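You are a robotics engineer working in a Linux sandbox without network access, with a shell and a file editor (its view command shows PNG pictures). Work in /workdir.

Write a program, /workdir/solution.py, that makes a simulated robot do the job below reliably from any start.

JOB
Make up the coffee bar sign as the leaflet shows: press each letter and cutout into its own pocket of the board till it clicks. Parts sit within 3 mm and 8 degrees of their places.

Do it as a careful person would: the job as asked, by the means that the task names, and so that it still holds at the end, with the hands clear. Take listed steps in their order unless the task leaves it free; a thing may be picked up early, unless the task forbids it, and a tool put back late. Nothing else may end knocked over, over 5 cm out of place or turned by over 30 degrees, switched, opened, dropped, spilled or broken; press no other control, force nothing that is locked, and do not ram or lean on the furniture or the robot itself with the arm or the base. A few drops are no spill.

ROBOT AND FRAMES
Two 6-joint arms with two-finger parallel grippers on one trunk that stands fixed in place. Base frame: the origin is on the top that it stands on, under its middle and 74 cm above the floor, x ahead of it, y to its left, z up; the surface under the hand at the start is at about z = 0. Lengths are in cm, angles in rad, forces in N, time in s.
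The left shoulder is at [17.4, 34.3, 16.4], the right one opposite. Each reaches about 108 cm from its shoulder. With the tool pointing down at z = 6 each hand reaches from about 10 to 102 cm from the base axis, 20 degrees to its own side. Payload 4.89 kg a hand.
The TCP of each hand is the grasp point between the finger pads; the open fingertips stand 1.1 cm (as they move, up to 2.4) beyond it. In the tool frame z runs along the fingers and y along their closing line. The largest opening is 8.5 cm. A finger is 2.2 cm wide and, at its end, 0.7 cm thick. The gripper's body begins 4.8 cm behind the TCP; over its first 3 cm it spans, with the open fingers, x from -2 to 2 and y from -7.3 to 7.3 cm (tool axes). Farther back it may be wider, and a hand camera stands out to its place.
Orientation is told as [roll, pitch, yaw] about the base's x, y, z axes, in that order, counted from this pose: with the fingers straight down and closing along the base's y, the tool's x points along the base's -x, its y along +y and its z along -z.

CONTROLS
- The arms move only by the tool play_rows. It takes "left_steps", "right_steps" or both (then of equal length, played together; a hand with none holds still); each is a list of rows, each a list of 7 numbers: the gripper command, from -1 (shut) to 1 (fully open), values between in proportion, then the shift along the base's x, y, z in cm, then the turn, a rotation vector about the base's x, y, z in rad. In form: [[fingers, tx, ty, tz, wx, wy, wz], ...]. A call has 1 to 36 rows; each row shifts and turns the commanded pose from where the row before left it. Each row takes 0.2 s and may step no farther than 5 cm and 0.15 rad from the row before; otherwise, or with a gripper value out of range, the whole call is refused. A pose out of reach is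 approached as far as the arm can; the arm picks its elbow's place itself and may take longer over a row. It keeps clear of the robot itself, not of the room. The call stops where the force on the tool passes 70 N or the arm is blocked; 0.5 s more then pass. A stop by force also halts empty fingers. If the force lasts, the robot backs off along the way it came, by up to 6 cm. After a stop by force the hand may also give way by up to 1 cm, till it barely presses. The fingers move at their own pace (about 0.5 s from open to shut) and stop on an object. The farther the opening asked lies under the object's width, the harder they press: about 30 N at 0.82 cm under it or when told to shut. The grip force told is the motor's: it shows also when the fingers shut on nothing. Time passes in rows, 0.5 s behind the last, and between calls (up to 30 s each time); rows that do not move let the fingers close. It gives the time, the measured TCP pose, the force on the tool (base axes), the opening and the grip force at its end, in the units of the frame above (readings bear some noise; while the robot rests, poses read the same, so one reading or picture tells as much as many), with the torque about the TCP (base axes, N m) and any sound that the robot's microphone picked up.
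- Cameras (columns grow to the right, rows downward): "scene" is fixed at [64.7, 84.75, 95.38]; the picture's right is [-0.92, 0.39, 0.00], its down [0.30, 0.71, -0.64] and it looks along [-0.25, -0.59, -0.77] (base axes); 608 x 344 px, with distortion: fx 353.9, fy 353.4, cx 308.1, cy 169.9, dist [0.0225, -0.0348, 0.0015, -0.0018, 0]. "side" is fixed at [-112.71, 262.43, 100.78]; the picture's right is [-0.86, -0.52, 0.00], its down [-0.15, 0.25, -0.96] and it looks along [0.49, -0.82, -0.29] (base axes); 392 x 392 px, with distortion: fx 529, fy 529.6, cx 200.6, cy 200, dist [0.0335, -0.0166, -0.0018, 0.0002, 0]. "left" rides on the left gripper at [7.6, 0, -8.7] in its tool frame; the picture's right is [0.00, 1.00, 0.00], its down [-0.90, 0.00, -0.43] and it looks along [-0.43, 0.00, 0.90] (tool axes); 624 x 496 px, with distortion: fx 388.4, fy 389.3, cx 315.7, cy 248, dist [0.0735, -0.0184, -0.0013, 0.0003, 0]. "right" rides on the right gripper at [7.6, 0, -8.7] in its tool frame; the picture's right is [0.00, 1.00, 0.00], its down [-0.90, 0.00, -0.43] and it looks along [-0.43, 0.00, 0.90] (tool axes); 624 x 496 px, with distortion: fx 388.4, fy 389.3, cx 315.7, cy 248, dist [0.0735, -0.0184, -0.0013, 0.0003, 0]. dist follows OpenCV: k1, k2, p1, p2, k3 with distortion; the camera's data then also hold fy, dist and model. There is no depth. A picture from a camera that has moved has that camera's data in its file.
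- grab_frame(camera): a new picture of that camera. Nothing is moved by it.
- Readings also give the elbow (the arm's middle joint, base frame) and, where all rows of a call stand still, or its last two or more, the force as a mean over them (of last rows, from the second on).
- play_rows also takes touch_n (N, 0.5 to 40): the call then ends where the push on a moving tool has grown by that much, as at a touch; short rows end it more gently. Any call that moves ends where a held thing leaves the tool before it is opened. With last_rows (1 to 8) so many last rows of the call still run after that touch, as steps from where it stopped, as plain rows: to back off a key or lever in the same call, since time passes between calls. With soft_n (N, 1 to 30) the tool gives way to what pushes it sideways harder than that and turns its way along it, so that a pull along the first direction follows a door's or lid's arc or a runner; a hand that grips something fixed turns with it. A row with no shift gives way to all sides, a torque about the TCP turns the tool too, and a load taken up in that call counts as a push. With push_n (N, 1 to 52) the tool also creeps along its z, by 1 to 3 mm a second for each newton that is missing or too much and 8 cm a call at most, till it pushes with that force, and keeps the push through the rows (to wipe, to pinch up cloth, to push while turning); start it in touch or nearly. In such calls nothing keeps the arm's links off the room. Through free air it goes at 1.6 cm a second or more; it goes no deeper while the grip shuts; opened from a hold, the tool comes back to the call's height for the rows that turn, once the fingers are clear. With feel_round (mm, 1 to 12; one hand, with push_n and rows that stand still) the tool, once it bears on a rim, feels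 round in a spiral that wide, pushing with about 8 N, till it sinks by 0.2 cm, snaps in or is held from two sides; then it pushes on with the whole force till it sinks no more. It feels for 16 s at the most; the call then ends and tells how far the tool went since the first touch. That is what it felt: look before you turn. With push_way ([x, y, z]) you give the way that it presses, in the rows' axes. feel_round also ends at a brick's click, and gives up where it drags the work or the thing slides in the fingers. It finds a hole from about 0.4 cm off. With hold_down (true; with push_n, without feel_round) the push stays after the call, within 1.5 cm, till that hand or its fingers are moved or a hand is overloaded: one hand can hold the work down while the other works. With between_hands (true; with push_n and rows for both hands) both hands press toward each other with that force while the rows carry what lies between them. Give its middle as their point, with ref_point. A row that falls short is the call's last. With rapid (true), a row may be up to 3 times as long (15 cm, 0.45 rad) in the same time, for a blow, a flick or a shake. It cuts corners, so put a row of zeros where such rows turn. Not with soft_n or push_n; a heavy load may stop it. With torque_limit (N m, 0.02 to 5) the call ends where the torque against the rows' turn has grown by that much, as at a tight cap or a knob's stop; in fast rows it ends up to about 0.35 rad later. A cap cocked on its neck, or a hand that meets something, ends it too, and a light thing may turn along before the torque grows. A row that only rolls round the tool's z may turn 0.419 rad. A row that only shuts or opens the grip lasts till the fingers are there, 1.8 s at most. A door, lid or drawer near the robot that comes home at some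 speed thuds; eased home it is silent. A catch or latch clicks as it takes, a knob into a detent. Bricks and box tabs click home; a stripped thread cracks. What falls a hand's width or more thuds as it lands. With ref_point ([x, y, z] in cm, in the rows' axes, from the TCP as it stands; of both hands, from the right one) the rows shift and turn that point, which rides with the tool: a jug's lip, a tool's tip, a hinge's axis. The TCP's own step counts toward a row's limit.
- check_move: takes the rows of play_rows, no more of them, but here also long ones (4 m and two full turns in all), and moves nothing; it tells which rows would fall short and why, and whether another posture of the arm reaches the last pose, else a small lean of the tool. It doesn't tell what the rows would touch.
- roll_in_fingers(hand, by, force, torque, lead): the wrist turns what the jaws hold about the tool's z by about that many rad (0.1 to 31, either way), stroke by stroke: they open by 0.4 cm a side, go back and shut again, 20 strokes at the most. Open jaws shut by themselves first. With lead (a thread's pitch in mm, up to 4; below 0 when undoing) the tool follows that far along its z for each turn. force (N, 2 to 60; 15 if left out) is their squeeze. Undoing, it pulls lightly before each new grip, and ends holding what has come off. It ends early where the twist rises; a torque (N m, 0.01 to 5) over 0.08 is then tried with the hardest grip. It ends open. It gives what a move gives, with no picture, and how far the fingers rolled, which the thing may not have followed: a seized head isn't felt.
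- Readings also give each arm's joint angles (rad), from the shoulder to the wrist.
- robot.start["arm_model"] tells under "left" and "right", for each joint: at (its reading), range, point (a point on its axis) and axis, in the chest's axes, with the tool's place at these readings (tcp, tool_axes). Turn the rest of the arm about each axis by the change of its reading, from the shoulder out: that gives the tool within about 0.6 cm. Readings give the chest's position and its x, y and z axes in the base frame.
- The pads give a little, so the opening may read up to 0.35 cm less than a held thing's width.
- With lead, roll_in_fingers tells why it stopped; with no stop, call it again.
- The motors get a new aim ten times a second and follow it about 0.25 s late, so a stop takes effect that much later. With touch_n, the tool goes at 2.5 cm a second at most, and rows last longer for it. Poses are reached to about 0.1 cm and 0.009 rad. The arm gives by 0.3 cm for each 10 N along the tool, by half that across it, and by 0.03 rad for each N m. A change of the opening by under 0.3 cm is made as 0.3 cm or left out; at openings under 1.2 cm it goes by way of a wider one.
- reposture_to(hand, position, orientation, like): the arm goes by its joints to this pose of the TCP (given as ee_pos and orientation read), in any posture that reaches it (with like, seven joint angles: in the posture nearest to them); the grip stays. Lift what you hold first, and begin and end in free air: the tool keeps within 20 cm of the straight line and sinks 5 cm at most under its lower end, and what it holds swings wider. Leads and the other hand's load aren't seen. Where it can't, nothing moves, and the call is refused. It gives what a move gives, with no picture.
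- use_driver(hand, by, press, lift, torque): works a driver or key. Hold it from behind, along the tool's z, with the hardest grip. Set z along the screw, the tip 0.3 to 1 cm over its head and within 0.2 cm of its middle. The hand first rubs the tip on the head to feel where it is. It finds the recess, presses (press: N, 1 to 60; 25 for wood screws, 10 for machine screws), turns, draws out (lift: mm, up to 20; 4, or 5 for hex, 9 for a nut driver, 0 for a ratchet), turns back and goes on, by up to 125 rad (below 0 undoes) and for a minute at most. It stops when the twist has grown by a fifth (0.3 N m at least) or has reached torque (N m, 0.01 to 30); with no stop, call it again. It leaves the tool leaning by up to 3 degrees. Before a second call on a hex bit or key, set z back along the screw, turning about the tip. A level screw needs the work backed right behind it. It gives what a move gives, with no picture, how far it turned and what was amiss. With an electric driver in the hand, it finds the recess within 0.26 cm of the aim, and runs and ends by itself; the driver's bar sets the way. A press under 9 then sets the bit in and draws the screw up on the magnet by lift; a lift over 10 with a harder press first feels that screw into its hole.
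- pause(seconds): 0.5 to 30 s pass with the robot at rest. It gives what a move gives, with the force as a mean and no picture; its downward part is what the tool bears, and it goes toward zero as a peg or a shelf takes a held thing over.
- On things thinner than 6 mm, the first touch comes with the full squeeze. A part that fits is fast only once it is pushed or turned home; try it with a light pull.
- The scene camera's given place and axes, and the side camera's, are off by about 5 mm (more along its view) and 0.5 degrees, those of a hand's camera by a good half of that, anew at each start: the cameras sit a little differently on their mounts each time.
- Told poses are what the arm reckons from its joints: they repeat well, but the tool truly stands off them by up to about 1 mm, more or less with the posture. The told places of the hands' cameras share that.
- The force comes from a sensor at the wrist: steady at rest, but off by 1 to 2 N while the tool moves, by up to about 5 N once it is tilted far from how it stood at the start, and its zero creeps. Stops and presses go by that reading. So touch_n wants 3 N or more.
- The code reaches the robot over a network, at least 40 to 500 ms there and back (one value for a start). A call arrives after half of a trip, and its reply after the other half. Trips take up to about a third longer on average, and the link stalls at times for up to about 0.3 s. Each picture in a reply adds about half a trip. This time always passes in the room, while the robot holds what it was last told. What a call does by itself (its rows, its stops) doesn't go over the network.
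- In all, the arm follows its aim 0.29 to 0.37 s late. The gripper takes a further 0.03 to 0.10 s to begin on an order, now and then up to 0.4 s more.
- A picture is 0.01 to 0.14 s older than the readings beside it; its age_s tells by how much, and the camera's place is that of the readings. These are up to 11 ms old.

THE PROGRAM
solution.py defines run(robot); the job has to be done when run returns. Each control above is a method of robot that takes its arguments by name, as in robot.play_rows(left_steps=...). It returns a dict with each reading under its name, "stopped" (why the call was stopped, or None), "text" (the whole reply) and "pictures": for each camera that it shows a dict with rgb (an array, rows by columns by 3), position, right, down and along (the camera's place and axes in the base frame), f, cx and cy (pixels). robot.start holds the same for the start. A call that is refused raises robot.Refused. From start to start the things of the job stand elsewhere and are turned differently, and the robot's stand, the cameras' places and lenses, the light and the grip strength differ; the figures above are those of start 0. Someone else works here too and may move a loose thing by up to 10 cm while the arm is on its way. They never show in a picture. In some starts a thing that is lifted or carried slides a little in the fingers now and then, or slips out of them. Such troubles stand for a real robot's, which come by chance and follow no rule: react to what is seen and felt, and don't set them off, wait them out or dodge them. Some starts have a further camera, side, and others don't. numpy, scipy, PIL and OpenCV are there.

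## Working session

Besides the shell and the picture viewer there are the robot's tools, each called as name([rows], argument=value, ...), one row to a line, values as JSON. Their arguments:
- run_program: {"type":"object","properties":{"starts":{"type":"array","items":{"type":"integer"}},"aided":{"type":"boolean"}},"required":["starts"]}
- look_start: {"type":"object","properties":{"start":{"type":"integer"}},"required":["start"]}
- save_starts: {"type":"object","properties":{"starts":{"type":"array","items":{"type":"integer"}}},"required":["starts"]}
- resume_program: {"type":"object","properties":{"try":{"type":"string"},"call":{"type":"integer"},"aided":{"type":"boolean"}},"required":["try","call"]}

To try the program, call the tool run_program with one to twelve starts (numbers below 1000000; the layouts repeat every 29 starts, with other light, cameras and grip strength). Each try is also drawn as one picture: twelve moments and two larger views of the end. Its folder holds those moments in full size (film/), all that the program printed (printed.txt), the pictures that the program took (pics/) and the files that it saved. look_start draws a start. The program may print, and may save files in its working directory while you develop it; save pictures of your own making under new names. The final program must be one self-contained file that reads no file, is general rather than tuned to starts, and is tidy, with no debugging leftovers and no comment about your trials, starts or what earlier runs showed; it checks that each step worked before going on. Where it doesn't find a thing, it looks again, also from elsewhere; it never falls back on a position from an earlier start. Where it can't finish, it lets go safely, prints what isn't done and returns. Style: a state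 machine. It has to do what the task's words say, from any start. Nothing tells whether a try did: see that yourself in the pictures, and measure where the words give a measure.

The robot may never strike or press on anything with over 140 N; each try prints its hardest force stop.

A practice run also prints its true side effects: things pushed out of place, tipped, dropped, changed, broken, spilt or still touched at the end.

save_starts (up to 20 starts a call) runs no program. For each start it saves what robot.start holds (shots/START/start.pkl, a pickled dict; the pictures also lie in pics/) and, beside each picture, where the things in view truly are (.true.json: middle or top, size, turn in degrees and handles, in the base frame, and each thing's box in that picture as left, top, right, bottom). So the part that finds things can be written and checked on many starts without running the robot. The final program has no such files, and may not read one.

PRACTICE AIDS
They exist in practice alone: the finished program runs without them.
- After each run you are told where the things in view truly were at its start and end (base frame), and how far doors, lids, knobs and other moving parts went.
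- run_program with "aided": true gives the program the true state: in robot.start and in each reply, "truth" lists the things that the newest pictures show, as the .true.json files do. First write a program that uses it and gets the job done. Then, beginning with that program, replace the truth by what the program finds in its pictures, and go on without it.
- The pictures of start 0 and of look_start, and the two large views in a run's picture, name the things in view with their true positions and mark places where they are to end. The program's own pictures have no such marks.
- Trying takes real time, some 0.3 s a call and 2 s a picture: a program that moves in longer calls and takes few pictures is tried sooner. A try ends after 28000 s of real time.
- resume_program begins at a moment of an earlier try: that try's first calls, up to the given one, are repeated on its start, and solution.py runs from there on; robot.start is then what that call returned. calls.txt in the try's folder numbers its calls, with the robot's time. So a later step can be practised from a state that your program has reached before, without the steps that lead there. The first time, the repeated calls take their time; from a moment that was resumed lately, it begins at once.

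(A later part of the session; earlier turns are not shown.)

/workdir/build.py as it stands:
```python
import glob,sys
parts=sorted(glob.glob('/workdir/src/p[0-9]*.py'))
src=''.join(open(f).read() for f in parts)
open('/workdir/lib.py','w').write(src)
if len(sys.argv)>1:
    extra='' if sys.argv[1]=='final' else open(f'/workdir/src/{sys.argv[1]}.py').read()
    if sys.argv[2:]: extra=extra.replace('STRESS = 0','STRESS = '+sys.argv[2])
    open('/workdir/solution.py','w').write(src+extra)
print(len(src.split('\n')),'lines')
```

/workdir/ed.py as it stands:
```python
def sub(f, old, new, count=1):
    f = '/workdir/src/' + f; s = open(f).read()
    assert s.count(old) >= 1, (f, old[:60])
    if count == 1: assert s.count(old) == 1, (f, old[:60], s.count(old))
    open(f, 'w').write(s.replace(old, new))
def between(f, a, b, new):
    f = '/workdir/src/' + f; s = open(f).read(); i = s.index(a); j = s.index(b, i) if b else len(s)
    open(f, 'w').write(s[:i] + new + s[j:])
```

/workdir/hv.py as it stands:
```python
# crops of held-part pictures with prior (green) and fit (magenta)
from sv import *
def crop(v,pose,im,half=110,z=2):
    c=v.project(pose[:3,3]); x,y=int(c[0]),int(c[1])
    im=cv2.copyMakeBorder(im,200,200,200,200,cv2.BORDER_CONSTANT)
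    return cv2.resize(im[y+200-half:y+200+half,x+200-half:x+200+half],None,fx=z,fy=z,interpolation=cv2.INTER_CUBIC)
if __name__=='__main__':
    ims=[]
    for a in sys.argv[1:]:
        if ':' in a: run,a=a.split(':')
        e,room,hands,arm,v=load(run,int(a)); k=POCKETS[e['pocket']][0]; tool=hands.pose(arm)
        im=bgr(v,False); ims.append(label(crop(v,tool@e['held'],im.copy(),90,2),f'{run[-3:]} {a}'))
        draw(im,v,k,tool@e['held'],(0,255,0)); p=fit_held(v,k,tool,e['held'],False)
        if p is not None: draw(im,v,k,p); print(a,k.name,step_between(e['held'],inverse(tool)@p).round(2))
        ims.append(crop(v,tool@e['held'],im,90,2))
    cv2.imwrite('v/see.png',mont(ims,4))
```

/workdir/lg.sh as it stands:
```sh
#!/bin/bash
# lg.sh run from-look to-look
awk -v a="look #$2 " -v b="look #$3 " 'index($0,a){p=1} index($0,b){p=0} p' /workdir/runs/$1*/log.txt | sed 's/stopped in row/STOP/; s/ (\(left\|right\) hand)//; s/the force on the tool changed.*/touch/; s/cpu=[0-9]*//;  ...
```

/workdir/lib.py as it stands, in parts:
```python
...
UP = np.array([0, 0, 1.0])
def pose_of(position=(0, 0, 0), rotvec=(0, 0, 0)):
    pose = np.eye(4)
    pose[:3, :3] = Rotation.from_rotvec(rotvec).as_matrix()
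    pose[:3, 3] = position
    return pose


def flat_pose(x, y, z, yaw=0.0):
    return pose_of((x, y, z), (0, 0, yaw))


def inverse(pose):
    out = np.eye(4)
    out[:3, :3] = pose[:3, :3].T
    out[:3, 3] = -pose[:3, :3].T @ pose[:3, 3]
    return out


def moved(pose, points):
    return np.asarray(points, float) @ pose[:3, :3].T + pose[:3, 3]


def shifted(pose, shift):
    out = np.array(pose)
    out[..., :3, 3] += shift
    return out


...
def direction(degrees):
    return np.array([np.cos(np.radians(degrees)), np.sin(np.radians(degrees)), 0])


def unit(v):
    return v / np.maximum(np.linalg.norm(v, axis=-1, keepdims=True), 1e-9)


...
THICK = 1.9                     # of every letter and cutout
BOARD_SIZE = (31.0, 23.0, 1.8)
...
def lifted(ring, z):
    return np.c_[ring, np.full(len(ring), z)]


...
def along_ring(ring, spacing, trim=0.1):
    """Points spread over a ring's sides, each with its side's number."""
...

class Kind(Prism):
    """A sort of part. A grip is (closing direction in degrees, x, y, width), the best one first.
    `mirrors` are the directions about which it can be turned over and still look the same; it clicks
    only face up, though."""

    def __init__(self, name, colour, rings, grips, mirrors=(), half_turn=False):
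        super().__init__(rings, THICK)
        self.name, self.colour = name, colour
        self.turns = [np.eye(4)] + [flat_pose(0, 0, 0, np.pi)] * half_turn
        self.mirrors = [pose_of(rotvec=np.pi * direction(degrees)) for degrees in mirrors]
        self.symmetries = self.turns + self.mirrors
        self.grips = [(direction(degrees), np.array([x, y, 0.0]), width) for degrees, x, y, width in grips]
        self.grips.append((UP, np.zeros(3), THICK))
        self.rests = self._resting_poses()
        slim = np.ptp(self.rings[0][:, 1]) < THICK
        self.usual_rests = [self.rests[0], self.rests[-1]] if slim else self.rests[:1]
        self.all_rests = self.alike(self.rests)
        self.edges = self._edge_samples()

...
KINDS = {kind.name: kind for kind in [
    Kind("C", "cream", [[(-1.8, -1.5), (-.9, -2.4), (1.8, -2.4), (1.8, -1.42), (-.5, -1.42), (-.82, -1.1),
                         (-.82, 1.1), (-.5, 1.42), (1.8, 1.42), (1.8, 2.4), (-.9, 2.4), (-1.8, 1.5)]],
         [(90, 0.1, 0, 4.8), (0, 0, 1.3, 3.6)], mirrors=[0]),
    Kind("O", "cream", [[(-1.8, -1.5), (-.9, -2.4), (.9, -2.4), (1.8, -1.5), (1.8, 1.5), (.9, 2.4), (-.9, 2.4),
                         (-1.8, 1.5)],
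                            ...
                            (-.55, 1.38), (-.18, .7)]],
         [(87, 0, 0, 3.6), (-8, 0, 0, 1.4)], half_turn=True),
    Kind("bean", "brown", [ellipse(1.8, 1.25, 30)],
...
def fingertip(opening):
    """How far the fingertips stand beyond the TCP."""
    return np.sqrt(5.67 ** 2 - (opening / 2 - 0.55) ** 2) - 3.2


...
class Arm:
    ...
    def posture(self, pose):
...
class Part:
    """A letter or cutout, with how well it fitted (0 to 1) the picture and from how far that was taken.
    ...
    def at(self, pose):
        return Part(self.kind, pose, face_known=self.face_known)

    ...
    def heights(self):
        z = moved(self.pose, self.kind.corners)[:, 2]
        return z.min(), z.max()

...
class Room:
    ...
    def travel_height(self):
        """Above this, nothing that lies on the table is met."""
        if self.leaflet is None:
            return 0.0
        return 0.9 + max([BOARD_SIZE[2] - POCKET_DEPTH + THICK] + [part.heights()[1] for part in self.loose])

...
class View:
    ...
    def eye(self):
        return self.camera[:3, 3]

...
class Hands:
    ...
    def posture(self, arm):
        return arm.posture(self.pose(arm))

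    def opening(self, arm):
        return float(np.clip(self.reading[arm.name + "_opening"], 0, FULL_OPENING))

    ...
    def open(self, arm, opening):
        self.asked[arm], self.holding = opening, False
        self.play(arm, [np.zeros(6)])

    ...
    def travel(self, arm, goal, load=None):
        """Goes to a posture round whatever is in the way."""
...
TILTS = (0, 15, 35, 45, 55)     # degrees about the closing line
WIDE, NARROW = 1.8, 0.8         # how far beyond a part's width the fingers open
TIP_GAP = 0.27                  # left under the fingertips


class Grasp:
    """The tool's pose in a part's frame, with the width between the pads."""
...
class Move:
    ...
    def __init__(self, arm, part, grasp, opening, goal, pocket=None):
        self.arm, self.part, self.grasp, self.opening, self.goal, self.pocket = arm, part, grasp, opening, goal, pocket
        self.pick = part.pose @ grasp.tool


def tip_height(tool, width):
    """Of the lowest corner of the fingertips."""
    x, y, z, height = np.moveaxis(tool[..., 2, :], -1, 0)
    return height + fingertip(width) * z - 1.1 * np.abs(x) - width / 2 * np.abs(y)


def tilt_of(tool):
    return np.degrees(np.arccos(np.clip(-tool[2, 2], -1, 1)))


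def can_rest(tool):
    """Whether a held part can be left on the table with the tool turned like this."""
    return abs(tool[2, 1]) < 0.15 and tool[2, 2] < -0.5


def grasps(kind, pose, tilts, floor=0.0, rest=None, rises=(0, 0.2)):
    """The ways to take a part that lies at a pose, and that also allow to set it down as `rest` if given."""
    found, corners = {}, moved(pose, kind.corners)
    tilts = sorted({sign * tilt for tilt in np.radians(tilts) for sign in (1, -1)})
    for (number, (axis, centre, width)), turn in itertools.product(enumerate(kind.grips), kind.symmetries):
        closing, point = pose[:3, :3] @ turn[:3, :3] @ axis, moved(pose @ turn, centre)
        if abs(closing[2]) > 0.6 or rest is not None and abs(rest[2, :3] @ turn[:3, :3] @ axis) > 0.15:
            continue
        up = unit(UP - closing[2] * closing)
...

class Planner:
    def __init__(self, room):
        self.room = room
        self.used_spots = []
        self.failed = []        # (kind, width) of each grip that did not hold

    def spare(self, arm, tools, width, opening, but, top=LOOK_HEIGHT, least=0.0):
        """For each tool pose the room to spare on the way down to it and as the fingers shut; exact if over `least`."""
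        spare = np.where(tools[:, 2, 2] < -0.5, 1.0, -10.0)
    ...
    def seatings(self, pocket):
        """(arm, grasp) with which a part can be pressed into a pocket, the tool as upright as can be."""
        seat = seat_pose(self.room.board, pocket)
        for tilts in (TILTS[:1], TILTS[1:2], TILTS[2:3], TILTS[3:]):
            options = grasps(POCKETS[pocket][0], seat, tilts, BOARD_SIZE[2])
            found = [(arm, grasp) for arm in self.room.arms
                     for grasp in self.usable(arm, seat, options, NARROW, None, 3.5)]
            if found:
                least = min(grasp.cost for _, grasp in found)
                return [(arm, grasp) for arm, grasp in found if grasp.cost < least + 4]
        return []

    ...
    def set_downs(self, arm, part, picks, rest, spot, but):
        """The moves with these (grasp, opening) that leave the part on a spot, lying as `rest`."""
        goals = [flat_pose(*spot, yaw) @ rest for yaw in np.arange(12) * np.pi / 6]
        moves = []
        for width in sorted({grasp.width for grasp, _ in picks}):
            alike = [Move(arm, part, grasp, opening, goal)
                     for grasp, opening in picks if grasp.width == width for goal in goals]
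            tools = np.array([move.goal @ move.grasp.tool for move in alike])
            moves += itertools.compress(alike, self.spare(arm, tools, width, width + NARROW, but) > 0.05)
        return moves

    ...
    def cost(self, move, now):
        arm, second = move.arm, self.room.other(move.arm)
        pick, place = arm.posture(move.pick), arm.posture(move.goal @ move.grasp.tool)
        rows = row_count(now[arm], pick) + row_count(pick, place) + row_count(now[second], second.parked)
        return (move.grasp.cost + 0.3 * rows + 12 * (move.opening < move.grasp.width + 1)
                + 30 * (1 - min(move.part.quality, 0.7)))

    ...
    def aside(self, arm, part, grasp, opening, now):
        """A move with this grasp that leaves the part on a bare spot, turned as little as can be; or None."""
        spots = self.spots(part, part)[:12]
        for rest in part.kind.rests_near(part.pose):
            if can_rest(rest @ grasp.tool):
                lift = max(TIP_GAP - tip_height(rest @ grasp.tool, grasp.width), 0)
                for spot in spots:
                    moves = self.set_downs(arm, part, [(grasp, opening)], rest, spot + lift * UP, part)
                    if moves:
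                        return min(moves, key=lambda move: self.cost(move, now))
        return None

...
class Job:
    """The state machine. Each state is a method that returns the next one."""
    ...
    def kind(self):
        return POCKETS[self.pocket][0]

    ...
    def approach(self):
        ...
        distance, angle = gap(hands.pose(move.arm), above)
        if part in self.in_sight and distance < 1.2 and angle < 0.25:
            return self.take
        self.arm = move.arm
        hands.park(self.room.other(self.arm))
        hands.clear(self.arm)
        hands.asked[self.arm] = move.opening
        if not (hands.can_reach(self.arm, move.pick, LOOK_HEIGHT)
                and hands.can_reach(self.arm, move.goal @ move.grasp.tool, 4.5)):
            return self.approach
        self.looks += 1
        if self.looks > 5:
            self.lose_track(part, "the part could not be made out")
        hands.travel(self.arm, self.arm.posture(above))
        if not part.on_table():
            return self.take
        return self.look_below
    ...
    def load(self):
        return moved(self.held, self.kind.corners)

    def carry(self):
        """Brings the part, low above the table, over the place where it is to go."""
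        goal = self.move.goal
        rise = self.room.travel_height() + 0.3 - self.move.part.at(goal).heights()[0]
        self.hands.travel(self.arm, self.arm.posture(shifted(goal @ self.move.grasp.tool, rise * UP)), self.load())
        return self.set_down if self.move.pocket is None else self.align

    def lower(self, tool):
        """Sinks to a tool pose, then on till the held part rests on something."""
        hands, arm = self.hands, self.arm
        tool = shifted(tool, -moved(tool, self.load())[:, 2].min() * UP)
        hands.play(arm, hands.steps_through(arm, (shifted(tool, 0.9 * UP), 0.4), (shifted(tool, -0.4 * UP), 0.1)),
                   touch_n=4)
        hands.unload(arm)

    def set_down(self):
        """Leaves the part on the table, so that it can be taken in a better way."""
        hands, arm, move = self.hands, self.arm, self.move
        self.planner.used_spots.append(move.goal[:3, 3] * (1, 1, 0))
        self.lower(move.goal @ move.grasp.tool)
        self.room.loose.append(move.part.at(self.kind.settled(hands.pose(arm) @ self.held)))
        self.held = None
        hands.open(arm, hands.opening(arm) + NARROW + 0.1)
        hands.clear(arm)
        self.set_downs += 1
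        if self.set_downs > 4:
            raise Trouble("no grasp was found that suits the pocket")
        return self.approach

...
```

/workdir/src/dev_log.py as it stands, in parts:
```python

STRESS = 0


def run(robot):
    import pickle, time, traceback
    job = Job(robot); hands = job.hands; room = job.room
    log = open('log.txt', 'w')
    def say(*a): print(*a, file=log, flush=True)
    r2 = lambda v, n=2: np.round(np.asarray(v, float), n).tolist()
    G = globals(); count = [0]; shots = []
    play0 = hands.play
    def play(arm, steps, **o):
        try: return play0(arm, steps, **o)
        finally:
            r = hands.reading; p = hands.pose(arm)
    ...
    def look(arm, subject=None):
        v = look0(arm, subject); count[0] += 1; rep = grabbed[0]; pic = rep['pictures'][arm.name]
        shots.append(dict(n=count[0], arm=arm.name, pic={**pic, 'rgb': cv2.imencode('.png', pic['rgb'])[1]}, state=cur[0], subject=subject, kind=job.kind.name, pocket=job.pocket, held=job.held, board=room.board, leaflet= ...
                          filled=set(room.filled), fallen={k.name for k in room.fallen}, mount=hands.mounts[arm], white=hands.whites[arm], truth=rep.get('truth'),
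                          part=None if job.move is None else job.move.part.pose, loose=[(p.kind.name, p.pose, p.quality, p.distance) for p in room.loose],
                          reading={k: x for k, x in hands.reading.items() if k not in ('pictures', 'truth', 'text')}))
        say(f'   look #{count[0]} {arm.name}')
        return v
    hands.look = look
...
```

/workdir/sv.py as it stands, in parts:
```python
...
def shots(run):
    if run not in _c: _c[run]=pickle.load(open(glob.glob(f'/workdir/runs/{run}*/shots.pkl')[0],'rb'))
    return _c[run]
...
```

View /workdir/v/see.png

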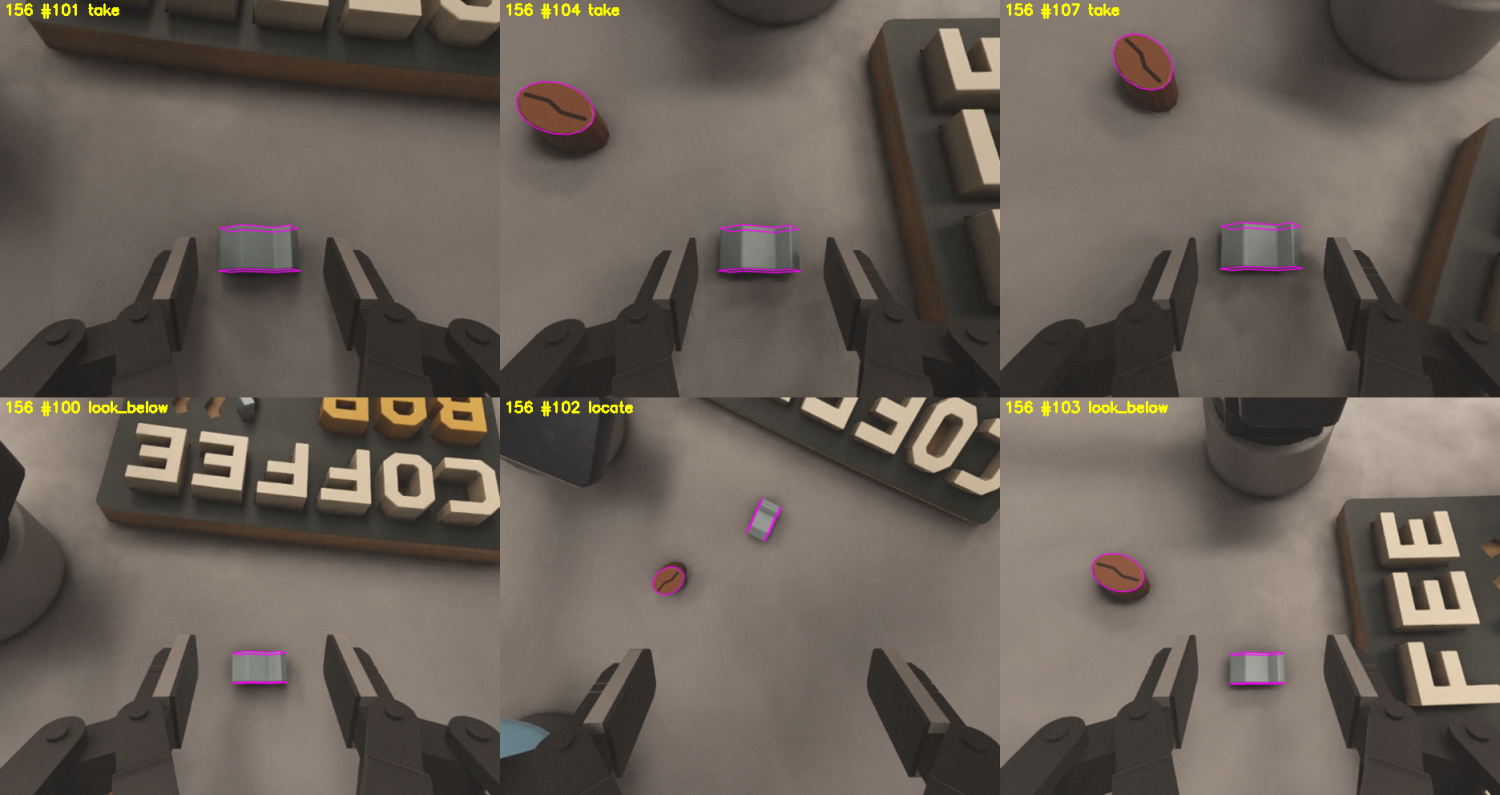

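```bash
cd /workdir && grep -h -A6 "^press_home" runs/016_start12*/log.txt runs/019*/log.txt | grep "touch_n\|push_n" | cut -c1-140; cat > e1.py <<'E'
from ed import *
sub('p1_shapes.py','''class Kind(Prism):
    """A sort of part. A grip is (closing direction in degrees, x, y, width), the best one first.''','''class Grip:
    """Where the pads can take a part: their closing line, and the points that each of them would touch."""

    def __init__(self, surface, axis, centre, width, cost):
        self.axis, self.centre, self.width, self.cost = axis, np.array(centre, float), width, cost
        self.contacts = [surface[np.abs((surface - centre) @ axis - half) < 0.06] for half in (width / 2, -width / 2)]


class Kind(Prism):
    """A sort of part. Its grips are given as (closing direction in degrees, x, y, width), the best first.''')
sub('p1_shapes.py','''        self.grips = [(direction(degrees), np.array([x, y, 0.0]), width) for degrees, x, y, width in grips]
        self.grips.append((UP, np.zeros(3), THICK))
''','''        outline = np.vstack([self.rings[0], along_ring(self.rings[0], 0.3)[0]])
        surface = np.vstack([lifted(outline, z) for z in np.linspace(-self.half, self.half, 11)])
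        self.grips = [Grip(surface, direction(degrees), (x, y, 0), width, 8 * rank)
                      for rank, (degrees, x, y, width) in enumerate(grips)] + [Grip(surface, UP, (0, 0, 0), THICK, 0)]
''')
sub('p1_shapes.py','[(87, 0, 0, 3.6), (-8, 0, 0, 1.4)]','[(84.6, 0, 0, 3.62), (-6.2, 0, 0, 1.4)]')
sub('p8_plan.py','''TIP_GAP = 0.27                  # left under the fingertips
''','''TIP_GAP = 0.08                  # left under the fingertips
MAX_DROP = 0.45                 # how far above the table a part may be let go, where a fingertip is lower than it
SLIDES = np.linspace(-1.2, 1.2, 9)      # of a tilted pad along a part, for each unit of the tilt's sine
''')
sub('p8_plan.py','''        self.pick = part.pose @ grasp.tool
''','''        self.pick, place = part.pose @ grasp.tool, goal @ grasp.tool
        self.place = shifted(place, max(TIP_GAP - tip_height(place, grasp.width), 0) * UP)
''')
between('p8_plan.py','def grasps(','class Planner','''def bites(tools, contacts, width):
    """For each tool pose, how far the contacts of both sides reach in between the pads."""
    sides = [(points - tools[:, None, :3, 3]) @ tools[0, :3, :3] for points in contacts]
    return np.min([((np.abs(side[..., 0]) < 1) * (fingertip(width) - side[..., 2])).max(1) for side in sides], 0)


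def grasps(kind, pose, tilts, floor=0.0, rest=None, rises=(0, 0.2)):
    """The ways to take a part that lies at a pose, and that also allow to set it down as `rest` if given."""
    found = {}
    tilts = sorted({sign * tilt for tilt in np.radians(tilts) for sign in (1, -1)})
    for grip, turn in itertools.product(kind.grips, kind.symmetries):
        closing, point = (pose @ turn)[:3, :3] @ grip.axis, moved(pose @ turn, grip.centre)
        if abs(closing[2]) > 0.6:
            continue
        up, contacts = unit(UP - closing[2] * closing), [moved(pose @ turn, points) for points in grip.contacts]
        point -= up * max(point @ up + 1 - min((points @ up).max() for points in contacts), 0)
        for tilt in tilts:
            aside = np.sin(tilt) * np.cross(up, closing)
            z = aside - np.cos(tilt) * up
            tool = pose_of(point - fingertip(grip.width) * z)
            tool[:3, :3] = np.c_[np.cross(closing, z), closing, z]
            there = tool if rest is None else rest @ inverse(pose) @ tool
            if rest is not None and not can_rest(there):
                continue
            least = max(floor + TIP_GAP - tip_height(tool, grip.width), 0) / up[2]
            for rise in least + np.array(rises):
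                tools = shifted(np.tile(tool, (len(SLIDES), 1, 1)), rise * up + SLIDES[:, None] * aside)
                bite = bites(tools, contacts, grip.width)
                drop = np.maximum(TIP_GAP - tip_height(there @ inverse(tool) @ tools, grip.width), 0)
                cost = (grip.cost + 0.0075 * (tilt_of(tool) ** 2 + tilt_of(there) ** 2) * (1 + (rest is not None))
                        + 10 * rise + 2 * np.abs(SLIDES) + 25 * drop + 60 * np.maximum(0.9 - bite, 0))
                best = np.where((bite > 0.35) & (drop < MAX_DROP), cost, np.inf).argmin()
                if bite[best] > 0.35 and drop[best] < MAX_DROP:
                    for roll in (0, np.pi):
                        grasp = Grasp(inverse(pose) @ tools[best] @ flat_pose(0, 0, 0, roll), grip.width, cost[best])
                        found.setdefault(tuple(grasp.tool.round(2).flat), grasp)
    return list(found.values())


''')
sub('p8_plan.py','seat, tilts, BOARD_SIZE[2])','seat, tilts, BOARD_SIZE[2] + 0.2)')
sub('p8_plan.py','tools = np.array([move.goal @ move.grasp.tool for move in alike])','tools = np.array([move.place for move in alike])')
sub('p8_plan.py','width + NARROW, but) > 0.05)','width + NARROW, but) > 0)')
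sub('p8_plan.py','arm.posture(move.goal @ move.grasp.tool)','arm.posture(move.place)')
sub('p8_plan.py','''                lift = max(TIP_GAP - tip_height(rest @ grasp.tool, grasp.width), 0)
''','')
sub('p8_plan.py','rest, spot + lift * UP, part)','rest, spot, part)')
sub('p9_job.py','move.goal @ move.grasp.tool, 4.5)','move.place, 4.5)')
sub('p9_job.py','''        goal = self.move.goal
        rise = self.room.travel_height() + 0.3 - self.move.part.at(goal).heights()[0]
        self.hands.travel(self.arm, self.arm.posture(shifted(goal @ self.move.grasp.tool, rise * UP)), self.load())
''','''        place = self.move.place
        lowest = min(moved(place, self.load())[:, 2].min(), tip_height(place, self.move.grasp.width))
        above = shifted(place, (self.room.travel_height() + 0.3 - lowest) * UP)
        self.hands.travel(self.arm, self.arm.posture(above), self.load())
''')
sub('p9_job.py','self.lower(move.goal @ move.grasp.tool)','self.lower(move.place)')
E
python e1.py && python build.py && python - <<'E'
from lib import *
import time
for k in KINDS.values(): print(k.name,[[len(c) for c in g.contacts] for g in k.grips])
for name in ('steam','saucer','bean','F'):
    k=KINDS[name]
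    for r in k.rests[2:3]:
        t=time.time(); gs=grasps(k,r,TILTS,rest=k.rests[0]); t=time.time()-t
        for g in sorted(gs,key=lambda g:g.cost)[:8:2]:
            T=r@g.tool; U=k.rests[0]@g.tool
            print(name,r[2,:3].round(2),g.width,round(g.cost),round(tilt_of(T)),round(tilt_of(U)),'tip',round(tip_height(T,g.width),2),round(tip_height(U,g.width),2),'bite',[bites(g.tool[None],x.contacts,g.width).round(2) for x in k.grips if x.width==g.width],round(t,3))
E
cat t_plan.py
```

```text
   play r n=17 {'touch_n': 4} t=797.6 at [38.89, -27.13, 5.46] F=[0.1, 0.3, 0.1] op=3.76 stopped in row 17 (right hand): the force on the to
   play r n=6 {'push_n': 40.0, 'push_way': [0, 0, -1]} t=800.4 at [39.08, -27.13, 5.36] F=[-3.1, 0.8, 38.1] op=3.96  
   play r n=16 {'touch_n': 4} t=925.0 at [38.93, -27.2, 5.6] F=[0.1, 0.0, 0.7] op=3.76 stopped in row 15 (right hand): the force on the tool
   play r n=6 {'push_n': 40.0, 'push_way': [0, 0, -1]} t=927.7 at [39.05, -27.2, 5.18] F=[-4.3, -1.1, 37.2] op=5.03  snap
   play l n=16 {'touch_n': 4} t=582.8 at [14.04, 26.26, 5.81] F=[-0.1, -0.7, 1.7] op=3.75 stopped in row 16 (left hand): the force on the to
   play l n=6 {'push_n': 40.0, 'push_way': [0, 0, -1]} t=585.4 at [14.22, 26.11, 5.63] F=[-6.2, 6.9, 45.2] op=3.81  snap
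   play l n=17 {'touch_n': 4} t=409.4 at [26.6, 9.52, 5.52] F=[0.0, -0.4, 1.1] op=0.0 stopped in row 17 (left hand): the force on the tool c
   play l n=6 {'push_n': 40.0, 'push_way': [0, 0, -1]} t=411.4 at [26.62, 9.5, 5.49] F=[-8.6, 6.9, 40.9] op=0.0  
2176 lines
C [[110, 110], [110, 121], [74, 74]]
O [[77, 77], [121, 121], [52, 52]]
F [[143, 55], [55, 187], [132, 187], [73, 73]]
E [[143, 143], [110, 187], [90, 90]]
B [[121, 121], [55, 187], [58, 58]]
A [[77, 110], [154, 154], [66, 66]]
R [[121, 110], [77, 187], [71, 71]]
cup [[187, 77], [33, 99], [61, 61]]
saucer [[220, 143], [11, 11], [43, 43]]
steam [[11, 11], [22, 22], [30, 30]]
bean [[33, 33], [11, 11], [36, 36]]
steam [-0.99  0.11  0.  ] 3.62 84 55 35 tip 0.08 0.07 bite [array([0.8])] 0.004
steam [-0.99  0.11  0.  ] 3.62 89 45 45 tip 0.08 -0.04 bite [array([0.69])] 0.004
steam [-0.99  0.11  0.  ] 3.62 97 35 55 tip 0.08 -0.12 bite [array([0.61])] 0.004
steam [-0.99  0.11  0.  ] 3.62 102 55 35 tip 0.28 0.07 bite [array([0.53])] 0.004
saucer [-0.  1.  0.] 5.6 75 45 45 tip 0.08 0.17 bite [array([0.91])] 0.004
saucer [-0.  1.  0.] 5.6 78 35 55 tip 0.08 0.05 bite [array([0.95])] 0.004
saucer [-0.  1.  0.] 5.6 80 55 35 tip 0.08 0.32 bite [array([0.9])] 0.004
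saucer [-0.  1.  0.] 5.6 81 45 45 tip 0.28 -0.04 bite [array([0.92])] 0.004
F [-0. -1.  0.] 0.98 77 45 45 tip 3.02 0.17 bite [array([1.38])] 0.004
F [-0. -1.  0.] 0.98 79 45 45 tip 3.22 0.17 bite [array([1.24])] 0.004
F [-0. -1.  0.] 0.98 80 55 35 tip 2.9 0.32 bite [array([1.35])] 0.004
F [-0. -1.  0.] 0.98 80 35 55 tip 3.17 0.22 bite [array([1.27])] 0.004
from dv import *
import time,sys
def scene(s,rng):
    arms,room,hands=setup(); board,parts=true_parts(s); room.board=board; room.loose=parts
    for k in range(1000):
        L=flat_pose(rng.uniform(51,60),board[1,3]+rng.uniform(-16,16),0,rng.uniform(-.27,.27))
        pts=np.vstack([p.pose[:3,3] for p in parts]+list(moved(board,BOARD.corners)))
        if (moved(inverse(L),pts)@LEAFLET.planes[:,:3].T+LEAFLET.planes[:,3]).max(1).min()>4-k/300: break
    room.leaflet=L
    room.right_wall=min(board[1,3]-70,min(p.pose[1,3] for p in parts)-26)
    return arms,room
if __name__=='__main__':
  rng=np.random.default_rng(int(sys.argv[1]))
  for s in (map(int,sys.argv[2:]) if sys.argv[2:] else range(29)):
    arms,room=scene(s,rng); pl=Planner(room); now={a:a.parked for a in arms}; out=[]; t0=time.time()
    for i,(kind,_,_) in enumerate(POCKETS):
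        txt=kind.name[:2]+':'
        again=kind.name=='saucer'
        for n in range(9):
            parts=[p for p in room.loose if p.kind is kind]
            if not parts: txt+='-'; break
            t=time.time(); m=pl.plan(i,parts,now) if all(p.on_table() for p in parts) else pl.retrieval([p for p in parts if not p.on_table()][0],now); t=time.time()-t
            if m is None: txt+='FAIL' if pl.seatings(i) else 'NOSEAT'; break
            a=m.arm; tilt=lambda P: round(np.degrees(np.arccos(-P[2,2].clip(-1,1))))
            place=m.goal@m.grasp.tool
            txt+=a.name[0].upper()+(f'{tilt(m.pick)}/{tilt(place)}' if tilt(m.pick) or tilt(place) else '')+('n' if m.opening<m.grasp.width+1 else '')+(f'w{m.grasp.width}' if m.grasp.width!=kind.grips[0][2] else '')+(f'({t:.0f}s)' if t>2 else '')
            up=lambda P,h: a.posture(shifted(P,h*UP))
            if room.route(a,now[a],up(m.pick,7),m.opening) is None: txt+='!way1'
            load=moved(inverse(m.grasp.tool),kind.corners); H=room.travel_height()+.3
            lo=lambda P: H-moved(P,kind.corners)[:,2].min()
            room.loose.remove(m.part)
            if room.route(a,up(m.pick,lo(m.part.pose)),up(place,lo(m.goal)),m.grasp.width,load) is None: txt+='!way2'
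            b=room.other(a)
            if room.route(a,up(place,4),a.parked,8.5) is None: txt+='!way3'
            now={a:up(place,4),b:b.parked}
            if m.pocket is not None:
                if not pl.pressings(i,now): txt+='NOPRESS'
                if not again: break
                again=False; room.loose.append(Part(kind,seat_pose(room.board,i)@kind.mirrors[0],face_known=True)); txt+=' | '; continue
            room.loose.append(m.part.at(kind.settled(m.goal))); pl.used_spots.append(m.goal[:3,3]*(1,1,0)); txt+='>'
        room.filled.add(i); out.append(txt)
    print(s,' '.join(o for o in out if o.split(':',1)[1] not in('L','R','-')),f'{time.time()-t0:.0f}s',flush=True)
```

```bash
cd /workdir && cat > e1.py <<'E'
from ed import *
sub('dev_log.py','STRESS = 0\n','STRESS = 0\nRESUME = None\n')
sub('dev_log.py','''    job = Job(robot); hands = job.hands; room = job.room
''','''    if RESUME:
        import glob
        S = pickle.load(open(glob.glob(f'/workdir/runs/{RESUME[0]}*/shots.pkl')[0], 'rb')); e = S[RESUME[1] - 1]
        class Shim:
            start = {**robot.start, **S[0].get('start', {'arm_model': pickle.load(open('/workdir/shots/3/start.pkl', 'rb'))['arm_model'], 'pictures': {}})}
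            def __getattr__(self, n, real=robot): return getattr(real, n)
        robot = Shim()
    job = Job(robot); hands = job.hands; room = job.room
    if RESUME:
        room.board, room.leaflet, room.filled, room.fallen = e['board'], e['leaflet'], set(e['filled']), {KINDS[k] for k in e['fallen']}
        room.loose = [Part(KINDS[k], *r) for k, *r in e['loose']]; room.right_wall = min(-57, room.board[1, 3] - 70)
        for a in room.arms:
            for x in S[:RESUME[1]]:
                if x['arm'] == a.name:
                    hands.mounts[a], hands.whites[a] = x['mount'], x['white']
                    if not np.allclose(x['mount'], np.eye(4)): job.calibrated.add(a)
            hands.asked[a] = hands.opening(a)
            if a.name == e['arm']: job.arm = a
        job.survey = job.choose
''')
sub('dev_log.py','''        say(f'   look #{count[0]} {arm.name}')
''','''        if count[0] == 1: shots[0]['start'] = dict(arm_model=robot.start['arm_model'], pictures={k: dict(position=p['position'], f=p['f']) for k, p in robot.start['pictures'].items()})
        say(f'   look #{count[0]} {arm.name}')
''')
sub('dev_log.py',"p.quality, p.distance) for p in room.loose]","p.quality, p.distance, p.face_known) for p in room.loose]")
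s=open('build.py').read()
s=s.replace("""    if sys.argv[2:]: extra=extra.replace('STRESS = 0','STRESS = '+sys.argv[2])
""","""    if sys.argv[2:]: extra=extra.replace('STRESS = 0','STRESS = '+sys.argv[2])
    if sys.argv[3:]:
        import pickle,re
        run,n=sys.argv[3].split(':'); extra=extra.replace('RESUME = None',f'RESUME = {(run,int(n))!r}')
        d=glob.glob(f'/workdir/runs/{run}*/')[0]; t=pickle.load(open(d+'shots.pkl','rb'))[int(n)-1]['reading']['time_s']
        print(t,[l.strip()[:70] for l in open(d+'calls.txt') if str(t) in l])
""")
open('build.py','w').write(s)
s=open('t_plan.py').read().replace('place=m.goal@m.grasp.tool','place=m.place').replace('kind.grips[0][2]','kind.grips[0].width'); open('t_plan.py','w').write(s)
E
python e1.py; head -5 runs/019_start156/calls.txt | cut -c1-200; python build.py dev_log 0 019_start156:100
```

```text
1 2.6 s play_rows
2 4.6 s play_rows
3 7.0 s play_rows
4 9.0 s play_rows
5 9.2 s grab_frame
631.2 ['385 631.2 s play_rows']
2176 lines
```

resume_program(try="019_start156", call=385)

```text
start 156: the program ran to its end; ended at 810 s after 117 calls; force stops 0; side effects: none; picture: runs/020_start156/film.png
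truly, at the start (base frame, cm): sign board middle [22.0, 16.8, 0.9], turned 180.0 degrees; cream c letter middle [35.4, 61.3, 1.0], turned -28.0 degrees; cream o letter middle [41.2, -0.8, 1.0], turned 48.0 degrees; cream f letter middle [48.6, -12.2, 1.0], turned 135.0 degrees; cream f letter middle [12.7, 56.2, 1.0], turned -12.0 degrees; cream e letter middle [30.6, 52.5, 1.0], turned -101.0 degrees; cream e letter middle [21.5, 38.1, 1.0], turned -154.0 degrees; yellow b letter middle [34.4, -11.6, 1.0], turned -93.0 degrees; yellow a letter middle [28.9, -25.7, 1.0], turned 66.0 degrees; yellow r letter middle [17.4, -1.1, 1.0], turned -160.0 degrees; cup cutout middle [42.9, 43.3, 1.0], turned -91.0 degrees; saucer cutout middle [39.8, 34.2, 0.6], turned -124.0 degrees; steam cutout middle [8.8, -6.2, 1.0], turned -84.0 degrees; steam cutout middle [26.1, 0.7, 1.0], turned -61.0 degrees; steam cutout middle [21.6, 71.2, 1.0], turned -30.0 degrees; bean cutout middle [47.3, 68.4, 1.0], turned -72.0 degrees
truly, at the end (base frame, cm): sign board middle [22.1, 16.7, 0.9], turned 180.0 degrees; cream c letter middle [33.5, 9.5, 2.3], turned 180.0 degrees; cream o letter middle [28.9, 9.5, 2.3], turned 0.0 degrees; cream f letter middle [24.3, 9.5, 2.3], turned 180.0 degrees; cream f letter middle [19.7, 9.5, 2.3], turned 180.0 degrees; cream e letter middle [15.1, 9.6, 2.3], turned 179.0 degrees; cream e letter middle [10.5, 9.6, 2.3], turned 180.0 degrees; yellow b letter middle [33.6, 17.1, 2.3], turned 179.0 degrees; yellow a letter middle [29.0, 17.1, 2.3], turned 180.0 degrees; yellow r letter middle [24.4, 17.1, 2.3], turned 180.0 degrees; cup cutout middle [13.3, 22.6, 2.3], turned 179.0 degrees; saucer cutout middle [13.9, 25.9, 2.3], turned 179.0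 degrees; steam cutout middle [16.6, 16.7, 2.3], turned 0.0 degrees; steam cutout middle [13.9, 16.8, 2.3], turned 0.0 degrees; steam cutout middle [11.2, 16.8, 2.3], turned 180.0 degrees; bean cutout middle [32.1, 24.0, 2.3], turned -179.0 degrees
16 of 16 parts are seated.
robot time 810.3 pictures 27 cpu 7
```

```bash
cd /workdir && ./lg.sh 019_start145 76 86 170; grep -c . runs/020*/log.txt; grep -A8 "^take\|^set_down" runs/020*/log.txt | grep "^take\|^set_d\|play" | head -24 | cut -c1-150; python hv.py 019_start145:79 80
```

```text
   look #76 left
      near fit [-0.02,-0.003,-0.004,-0.001,-0.001,0.006] 0.72 51
carry [10 cup] 
   play l n=3  t=540.7 at [27.41,54.47,7.63] F=[0.1,1.0,-0.9] op=3.82  
   play l n=4  t=542.2 at [36.57,49.74,7.56] F=[0.0,0.6,-0.6] op=3.82  
set_down [10 cup] 
   play l n=23 {'touch_n': 4} t=547.2 at [36.49,49.81,3.14] F=[-0.5,0.9,1.0] op=3.82 STOP 22: touch
   play l n=1  t=548.4 at [36.49,49.81,3.14] F=[-0.8,0.9,0.2] op=4.75  
   play l n=2  t=549.6 at [36.49,49.79,6.76] F=[0.1,0.9,0.5] op=4.75  
approach [10 cup] 
   play l n=12  t=553.0 at [36.45,48.49,9.85] F=[-0.3,0.6,-0.7] op=7.56  
look_below [10 cup] 
   look #77 left
      note_parts cup:0.84@[36.0,48.8]
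approach [10 cup] 
take [10 cup]  w=5.72 op=7.5 pocket=10 tilt=0
   play l n=15 {'touch_n': 6} t=557.2 at [36.53,48.53,2.92] F=[-0.1,0.0,0.4] op=7.56  
   look #78 left
      near fit [-0.005,0.008,-0.044,0.001,-0.004,-0.006] 0.87 89
   play l n=1  t=558.6 at [36.53,48.53,2.94] F=[-0.2,0.4,1.0] op=5.69  
   look #79 left
      near fit [-0.011,0.022,-0.012,-0.0,-0.004,-0.001] 0.81 71
carry [10 cup] 
   play l n=3  t=560.1 at [36.55,48.49,7.48] F=[-0.5,0.0,-1.0] op=5.69  
   play l n=11  t=563.1 at [30.55,9.36,7.25] F=[-0.3,0.2,-0.7] op=5.69  
align [10 cup] 
   look #80 left
      fit_held None
!!! SETBACK cup the part has turned in the fingers
put_aside [10 cup] 
carry [10 cup] 
   play l n=6  t=565.5 at [15.48,3.36,7.38] F=[0.0,-1.0,-0.9] op=5.69  
set_down [10 cup] 
   play l n=22 {'touch_n': 4} t=570.1 at [15.49,3.42,3.0] F=[-0.2,-0.7,0.7] op=5.69 STOP 20: touch
   play l n=1  t=571.3 at [15.5,3.41,3.0] F=[-0.3,0.0,-0.3] op=6.55  
   play l n=2  t=572.4 at [15.51,3.38,6.22] F=[-0.4,-0.1,-0.8] op=6.55  
approach [10 cup] 
   play l n=2  t=573.9 at [15.49,3.47,9.89] F=[-0.3,0.0,-0.9] op=7.56  
look_below [10 cup] 
   look #81 left
      note_parts bean:0.71@[17.0,15.8] cup:0.84@[15.4,3.5]
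approach [10 cup] 
take [10 cup]  w=5.72 op=7.5 pocket=10 tilt=0
   play l n=16 {'touch_n': 6} t=578.9 at [15.94,3.15,2.98] F=[-0.1,-0.7,-0.3] op=7.56  
   look #82 left
      near fit [0.044,0.027,-0.059,-0.0,-0.005,-0.004] 0.87 90
   play l n=1  t=580.3 at [15.94,3.15,3.0] F=[0.1,-0.9,0.4] op=5.69  
   look #83 left
      near fit [-0.016,0.032,-0.018,-0.001,-0.004,-0.006] 0.86 77
carry [10 cup] 
   play l n=3  t=581.8 at [15.89,3.17,7.52] F=[0.0,-0.1,-0.3] op=5.69  
   play l n=6  t=583.8 at [30.64,9.3,7.28] F=[-0.4,0.4,-0.4] op=5.69  
align [10 cup] 
   look #84 left
      fit_held [-0.0,-0.014,-0.01,-0.001,-0.003,0.007]
      fit_board [-0.004,0.015,0.021,0.001,-0.002,-0.002] 0.87 149
insert [10 cup] 
   play l n=5 {'touch_n': 6} t=585.8 at [30.56,9.39,5.75] F=[0.0,0.2,-0.3] op=5.69 off [-0.058,0.022,1.402,0.003,0.0,-0.004]  
   play l n=14 {'touch_n': 4} t=589.0 at [30.64,9.37,4.42] F=[0.0,-1.3,0.2] op=5.69 off [0.022,0.002,0.072,0.001,-0.0,-0.004] STOP 13: touch
press [10 cup] 
   play l n=6 {'push_n': 22.0,'push_way': [0,0,-1]} t=590.9 at [30.66,9.34,4.27] F=[-4.4,2.9,20.7] op=5.69 off [0.042,-0.028,-0.078,0.006,-0.001,-0.004]  snap
   play l n=1  t=591.9 at [30.65,9.34,4.28] F=[-1.5,0.6,6.3] op=5.69 off [0.032,-0.028,-0.068,0.004,-0.002,-0.004]  
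   play l n=1  t=592.8 at [30.65,9.34,4.28] F=[-0.7,-0.1,3.8] op=5.69 off [0.032,-0.028,-0.068,0.004,-0.002,-0.004]  
release [10 cup] 
   play l n=1  t=594.0 at [30.66,9.39,4.18] F=[-0.4,-0.6,-0.2] op=6.55  
   play l n=2  t=595.1 at [30.61,9.38,6.25] F=[0.2,-0.2,-0.4] op=6.55  
choose [10 cup] 
approach [11 steam] 
   play l n=15  t=599.3 at [53.97,38.65,10.09] F=[0.8,-0.5,0.4] op=5.36  
look_below [11 steam] 
   look #85 left
      note_parts steam:0.74@[53.9,38.6] bean:0.72@[54.5,28.1]
approach [11 steam] 
take [11 steam]  w=3.6 op=5.4 pocket=11 tilt=0
   play l n=15 {'touch_n': 6} t=603.7 at [53.9,38.59,3.33] F=[0.2,0.1,-0.7] op=5.36  
212
take [12 steam] cpu=2 w=3.62 op=5.4 pocket=None tilt=55
   play l n=16 {'touch_n': 6} t=637.9 at [19.45, -6.29, 2.31] F=[-1.5, 2.0, 1.1] op=5.4  
   play l n=1  t=639.3 at [19.45, -6.29, 2.32] F=[-1.5, 2.0, 1.0] op=3.64  
   play l n=3  t=640.9 at [19.44, -6.28, 6.84] F=[-1.5, 2.6, 0.6] op=3.64  
set_down [12 steam] cpu=2
   play l n=22 {'touch_n': 4} t=650.0 at [20.27, -2.71, 2.71] F=[0.2, -1.2, 0.4] op=3.64 stopped in row 21 (left hand): the force on the tool changed 
   play l n=1  t=651.2 at [20.27, -2.71, 2.7] F=[-0.2, -0.5, -0.4] op=4.52  
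   play l n=3  t=652.6 at [20.28, -2.72, 6.74] F=[0.6, 0.1, -0.9] op=4.52  
   play l n=6  t=655.0 at [20.9, -4.2, 10.3] F=[-0.2, 0.0, -0.8] op=5.45  
take [12 steam] cpu=2 w=3.62 op=5.4 pocket=12 tilt=0
   play l n=16 {'touch_n': 6} t=659.3 at [20.94, -4.1, 3.29] F=[-0.5, -0.2, 0.2] op=5.45  
   play l n=1  t=660.8 at [20.93, -4.09, 3.28] F=[0.3, -0.2, -0.2] op=3.64  
   play l n=3  t=662.4 at [20.95, -4.11, 7.72] F=[-0.3, 0.4, -0.4] op=3.64  
take [13 steam] cpu=4 w=1.9 op=3.7 pocket=None tilt=0
   play l n=16 {'touch_n': 6} t=684.8 at [42.35, 34.67, 2.87] F=[-0.2, 0.4, -0.3] op=3.72  
   play l n=1  t=686.2 at [42.34, 34.67, 2.86] F=[-0.2, 0.2, -0.1] op=1.92  
   play l n=3  t=687.8 at [42.27, 34.68, 7.38] F=[-0.1, 0.3, -0.5] op=1.92  
set_down [13 steam] cpu=4
   play l n=22 {'touch_n': 4} t=695.0 at [45.05, 34.77, 2.83] F=[0.4, 0.6, 0.6] op=1.92 stopped in row 21 (left hand): the force on the tool changed b
   play l n=1  t=696.2 at [45.05, 34.77, 2.82] F=[0.3, 0.6, 0.1] op=2.84  
   play l n=3  t=697.6 at [45.06, 34.75, 6.86] F=[0.0, 0.3, -0.2] op=2.84  
   play l n=14  t=701.6 at [45.29, 36.49, 9.32] F=[-1.5, -0.7, -0.8] op=5.45  
take [13 steam] cpu=4 w=3.62 op=5.4 pocket=None tilt=55
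   play l n=14 {'touch_n': 6} t=705.7 at [45.28, 36.49, 2.3] F=[-1.8, -0.7, -0.5] op=5.45  
79 cup [-0.02  0.    0.05 -0.   -0.01  0.  ]
```

View /workdir/v/see.png

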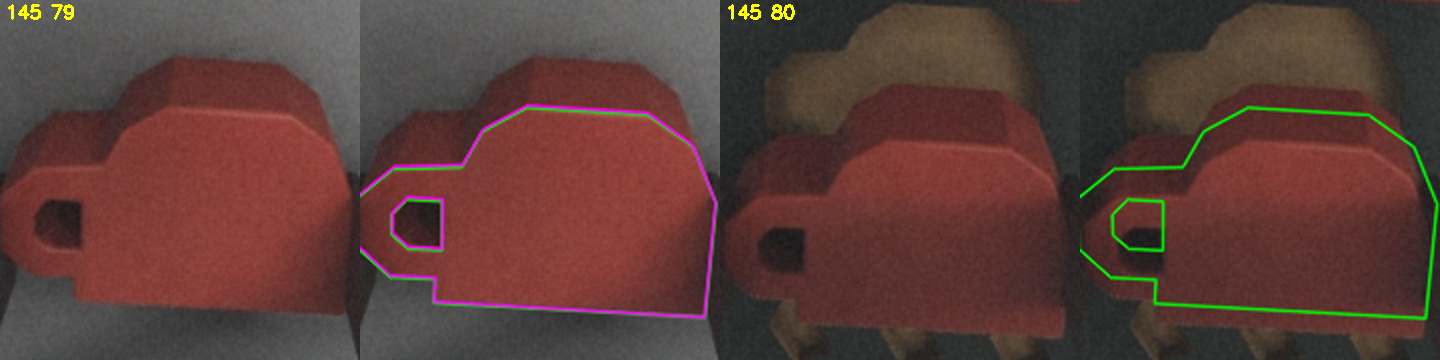

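```bash
cd /workdir && python build.py dev_log
```

```text
2176 lines
```

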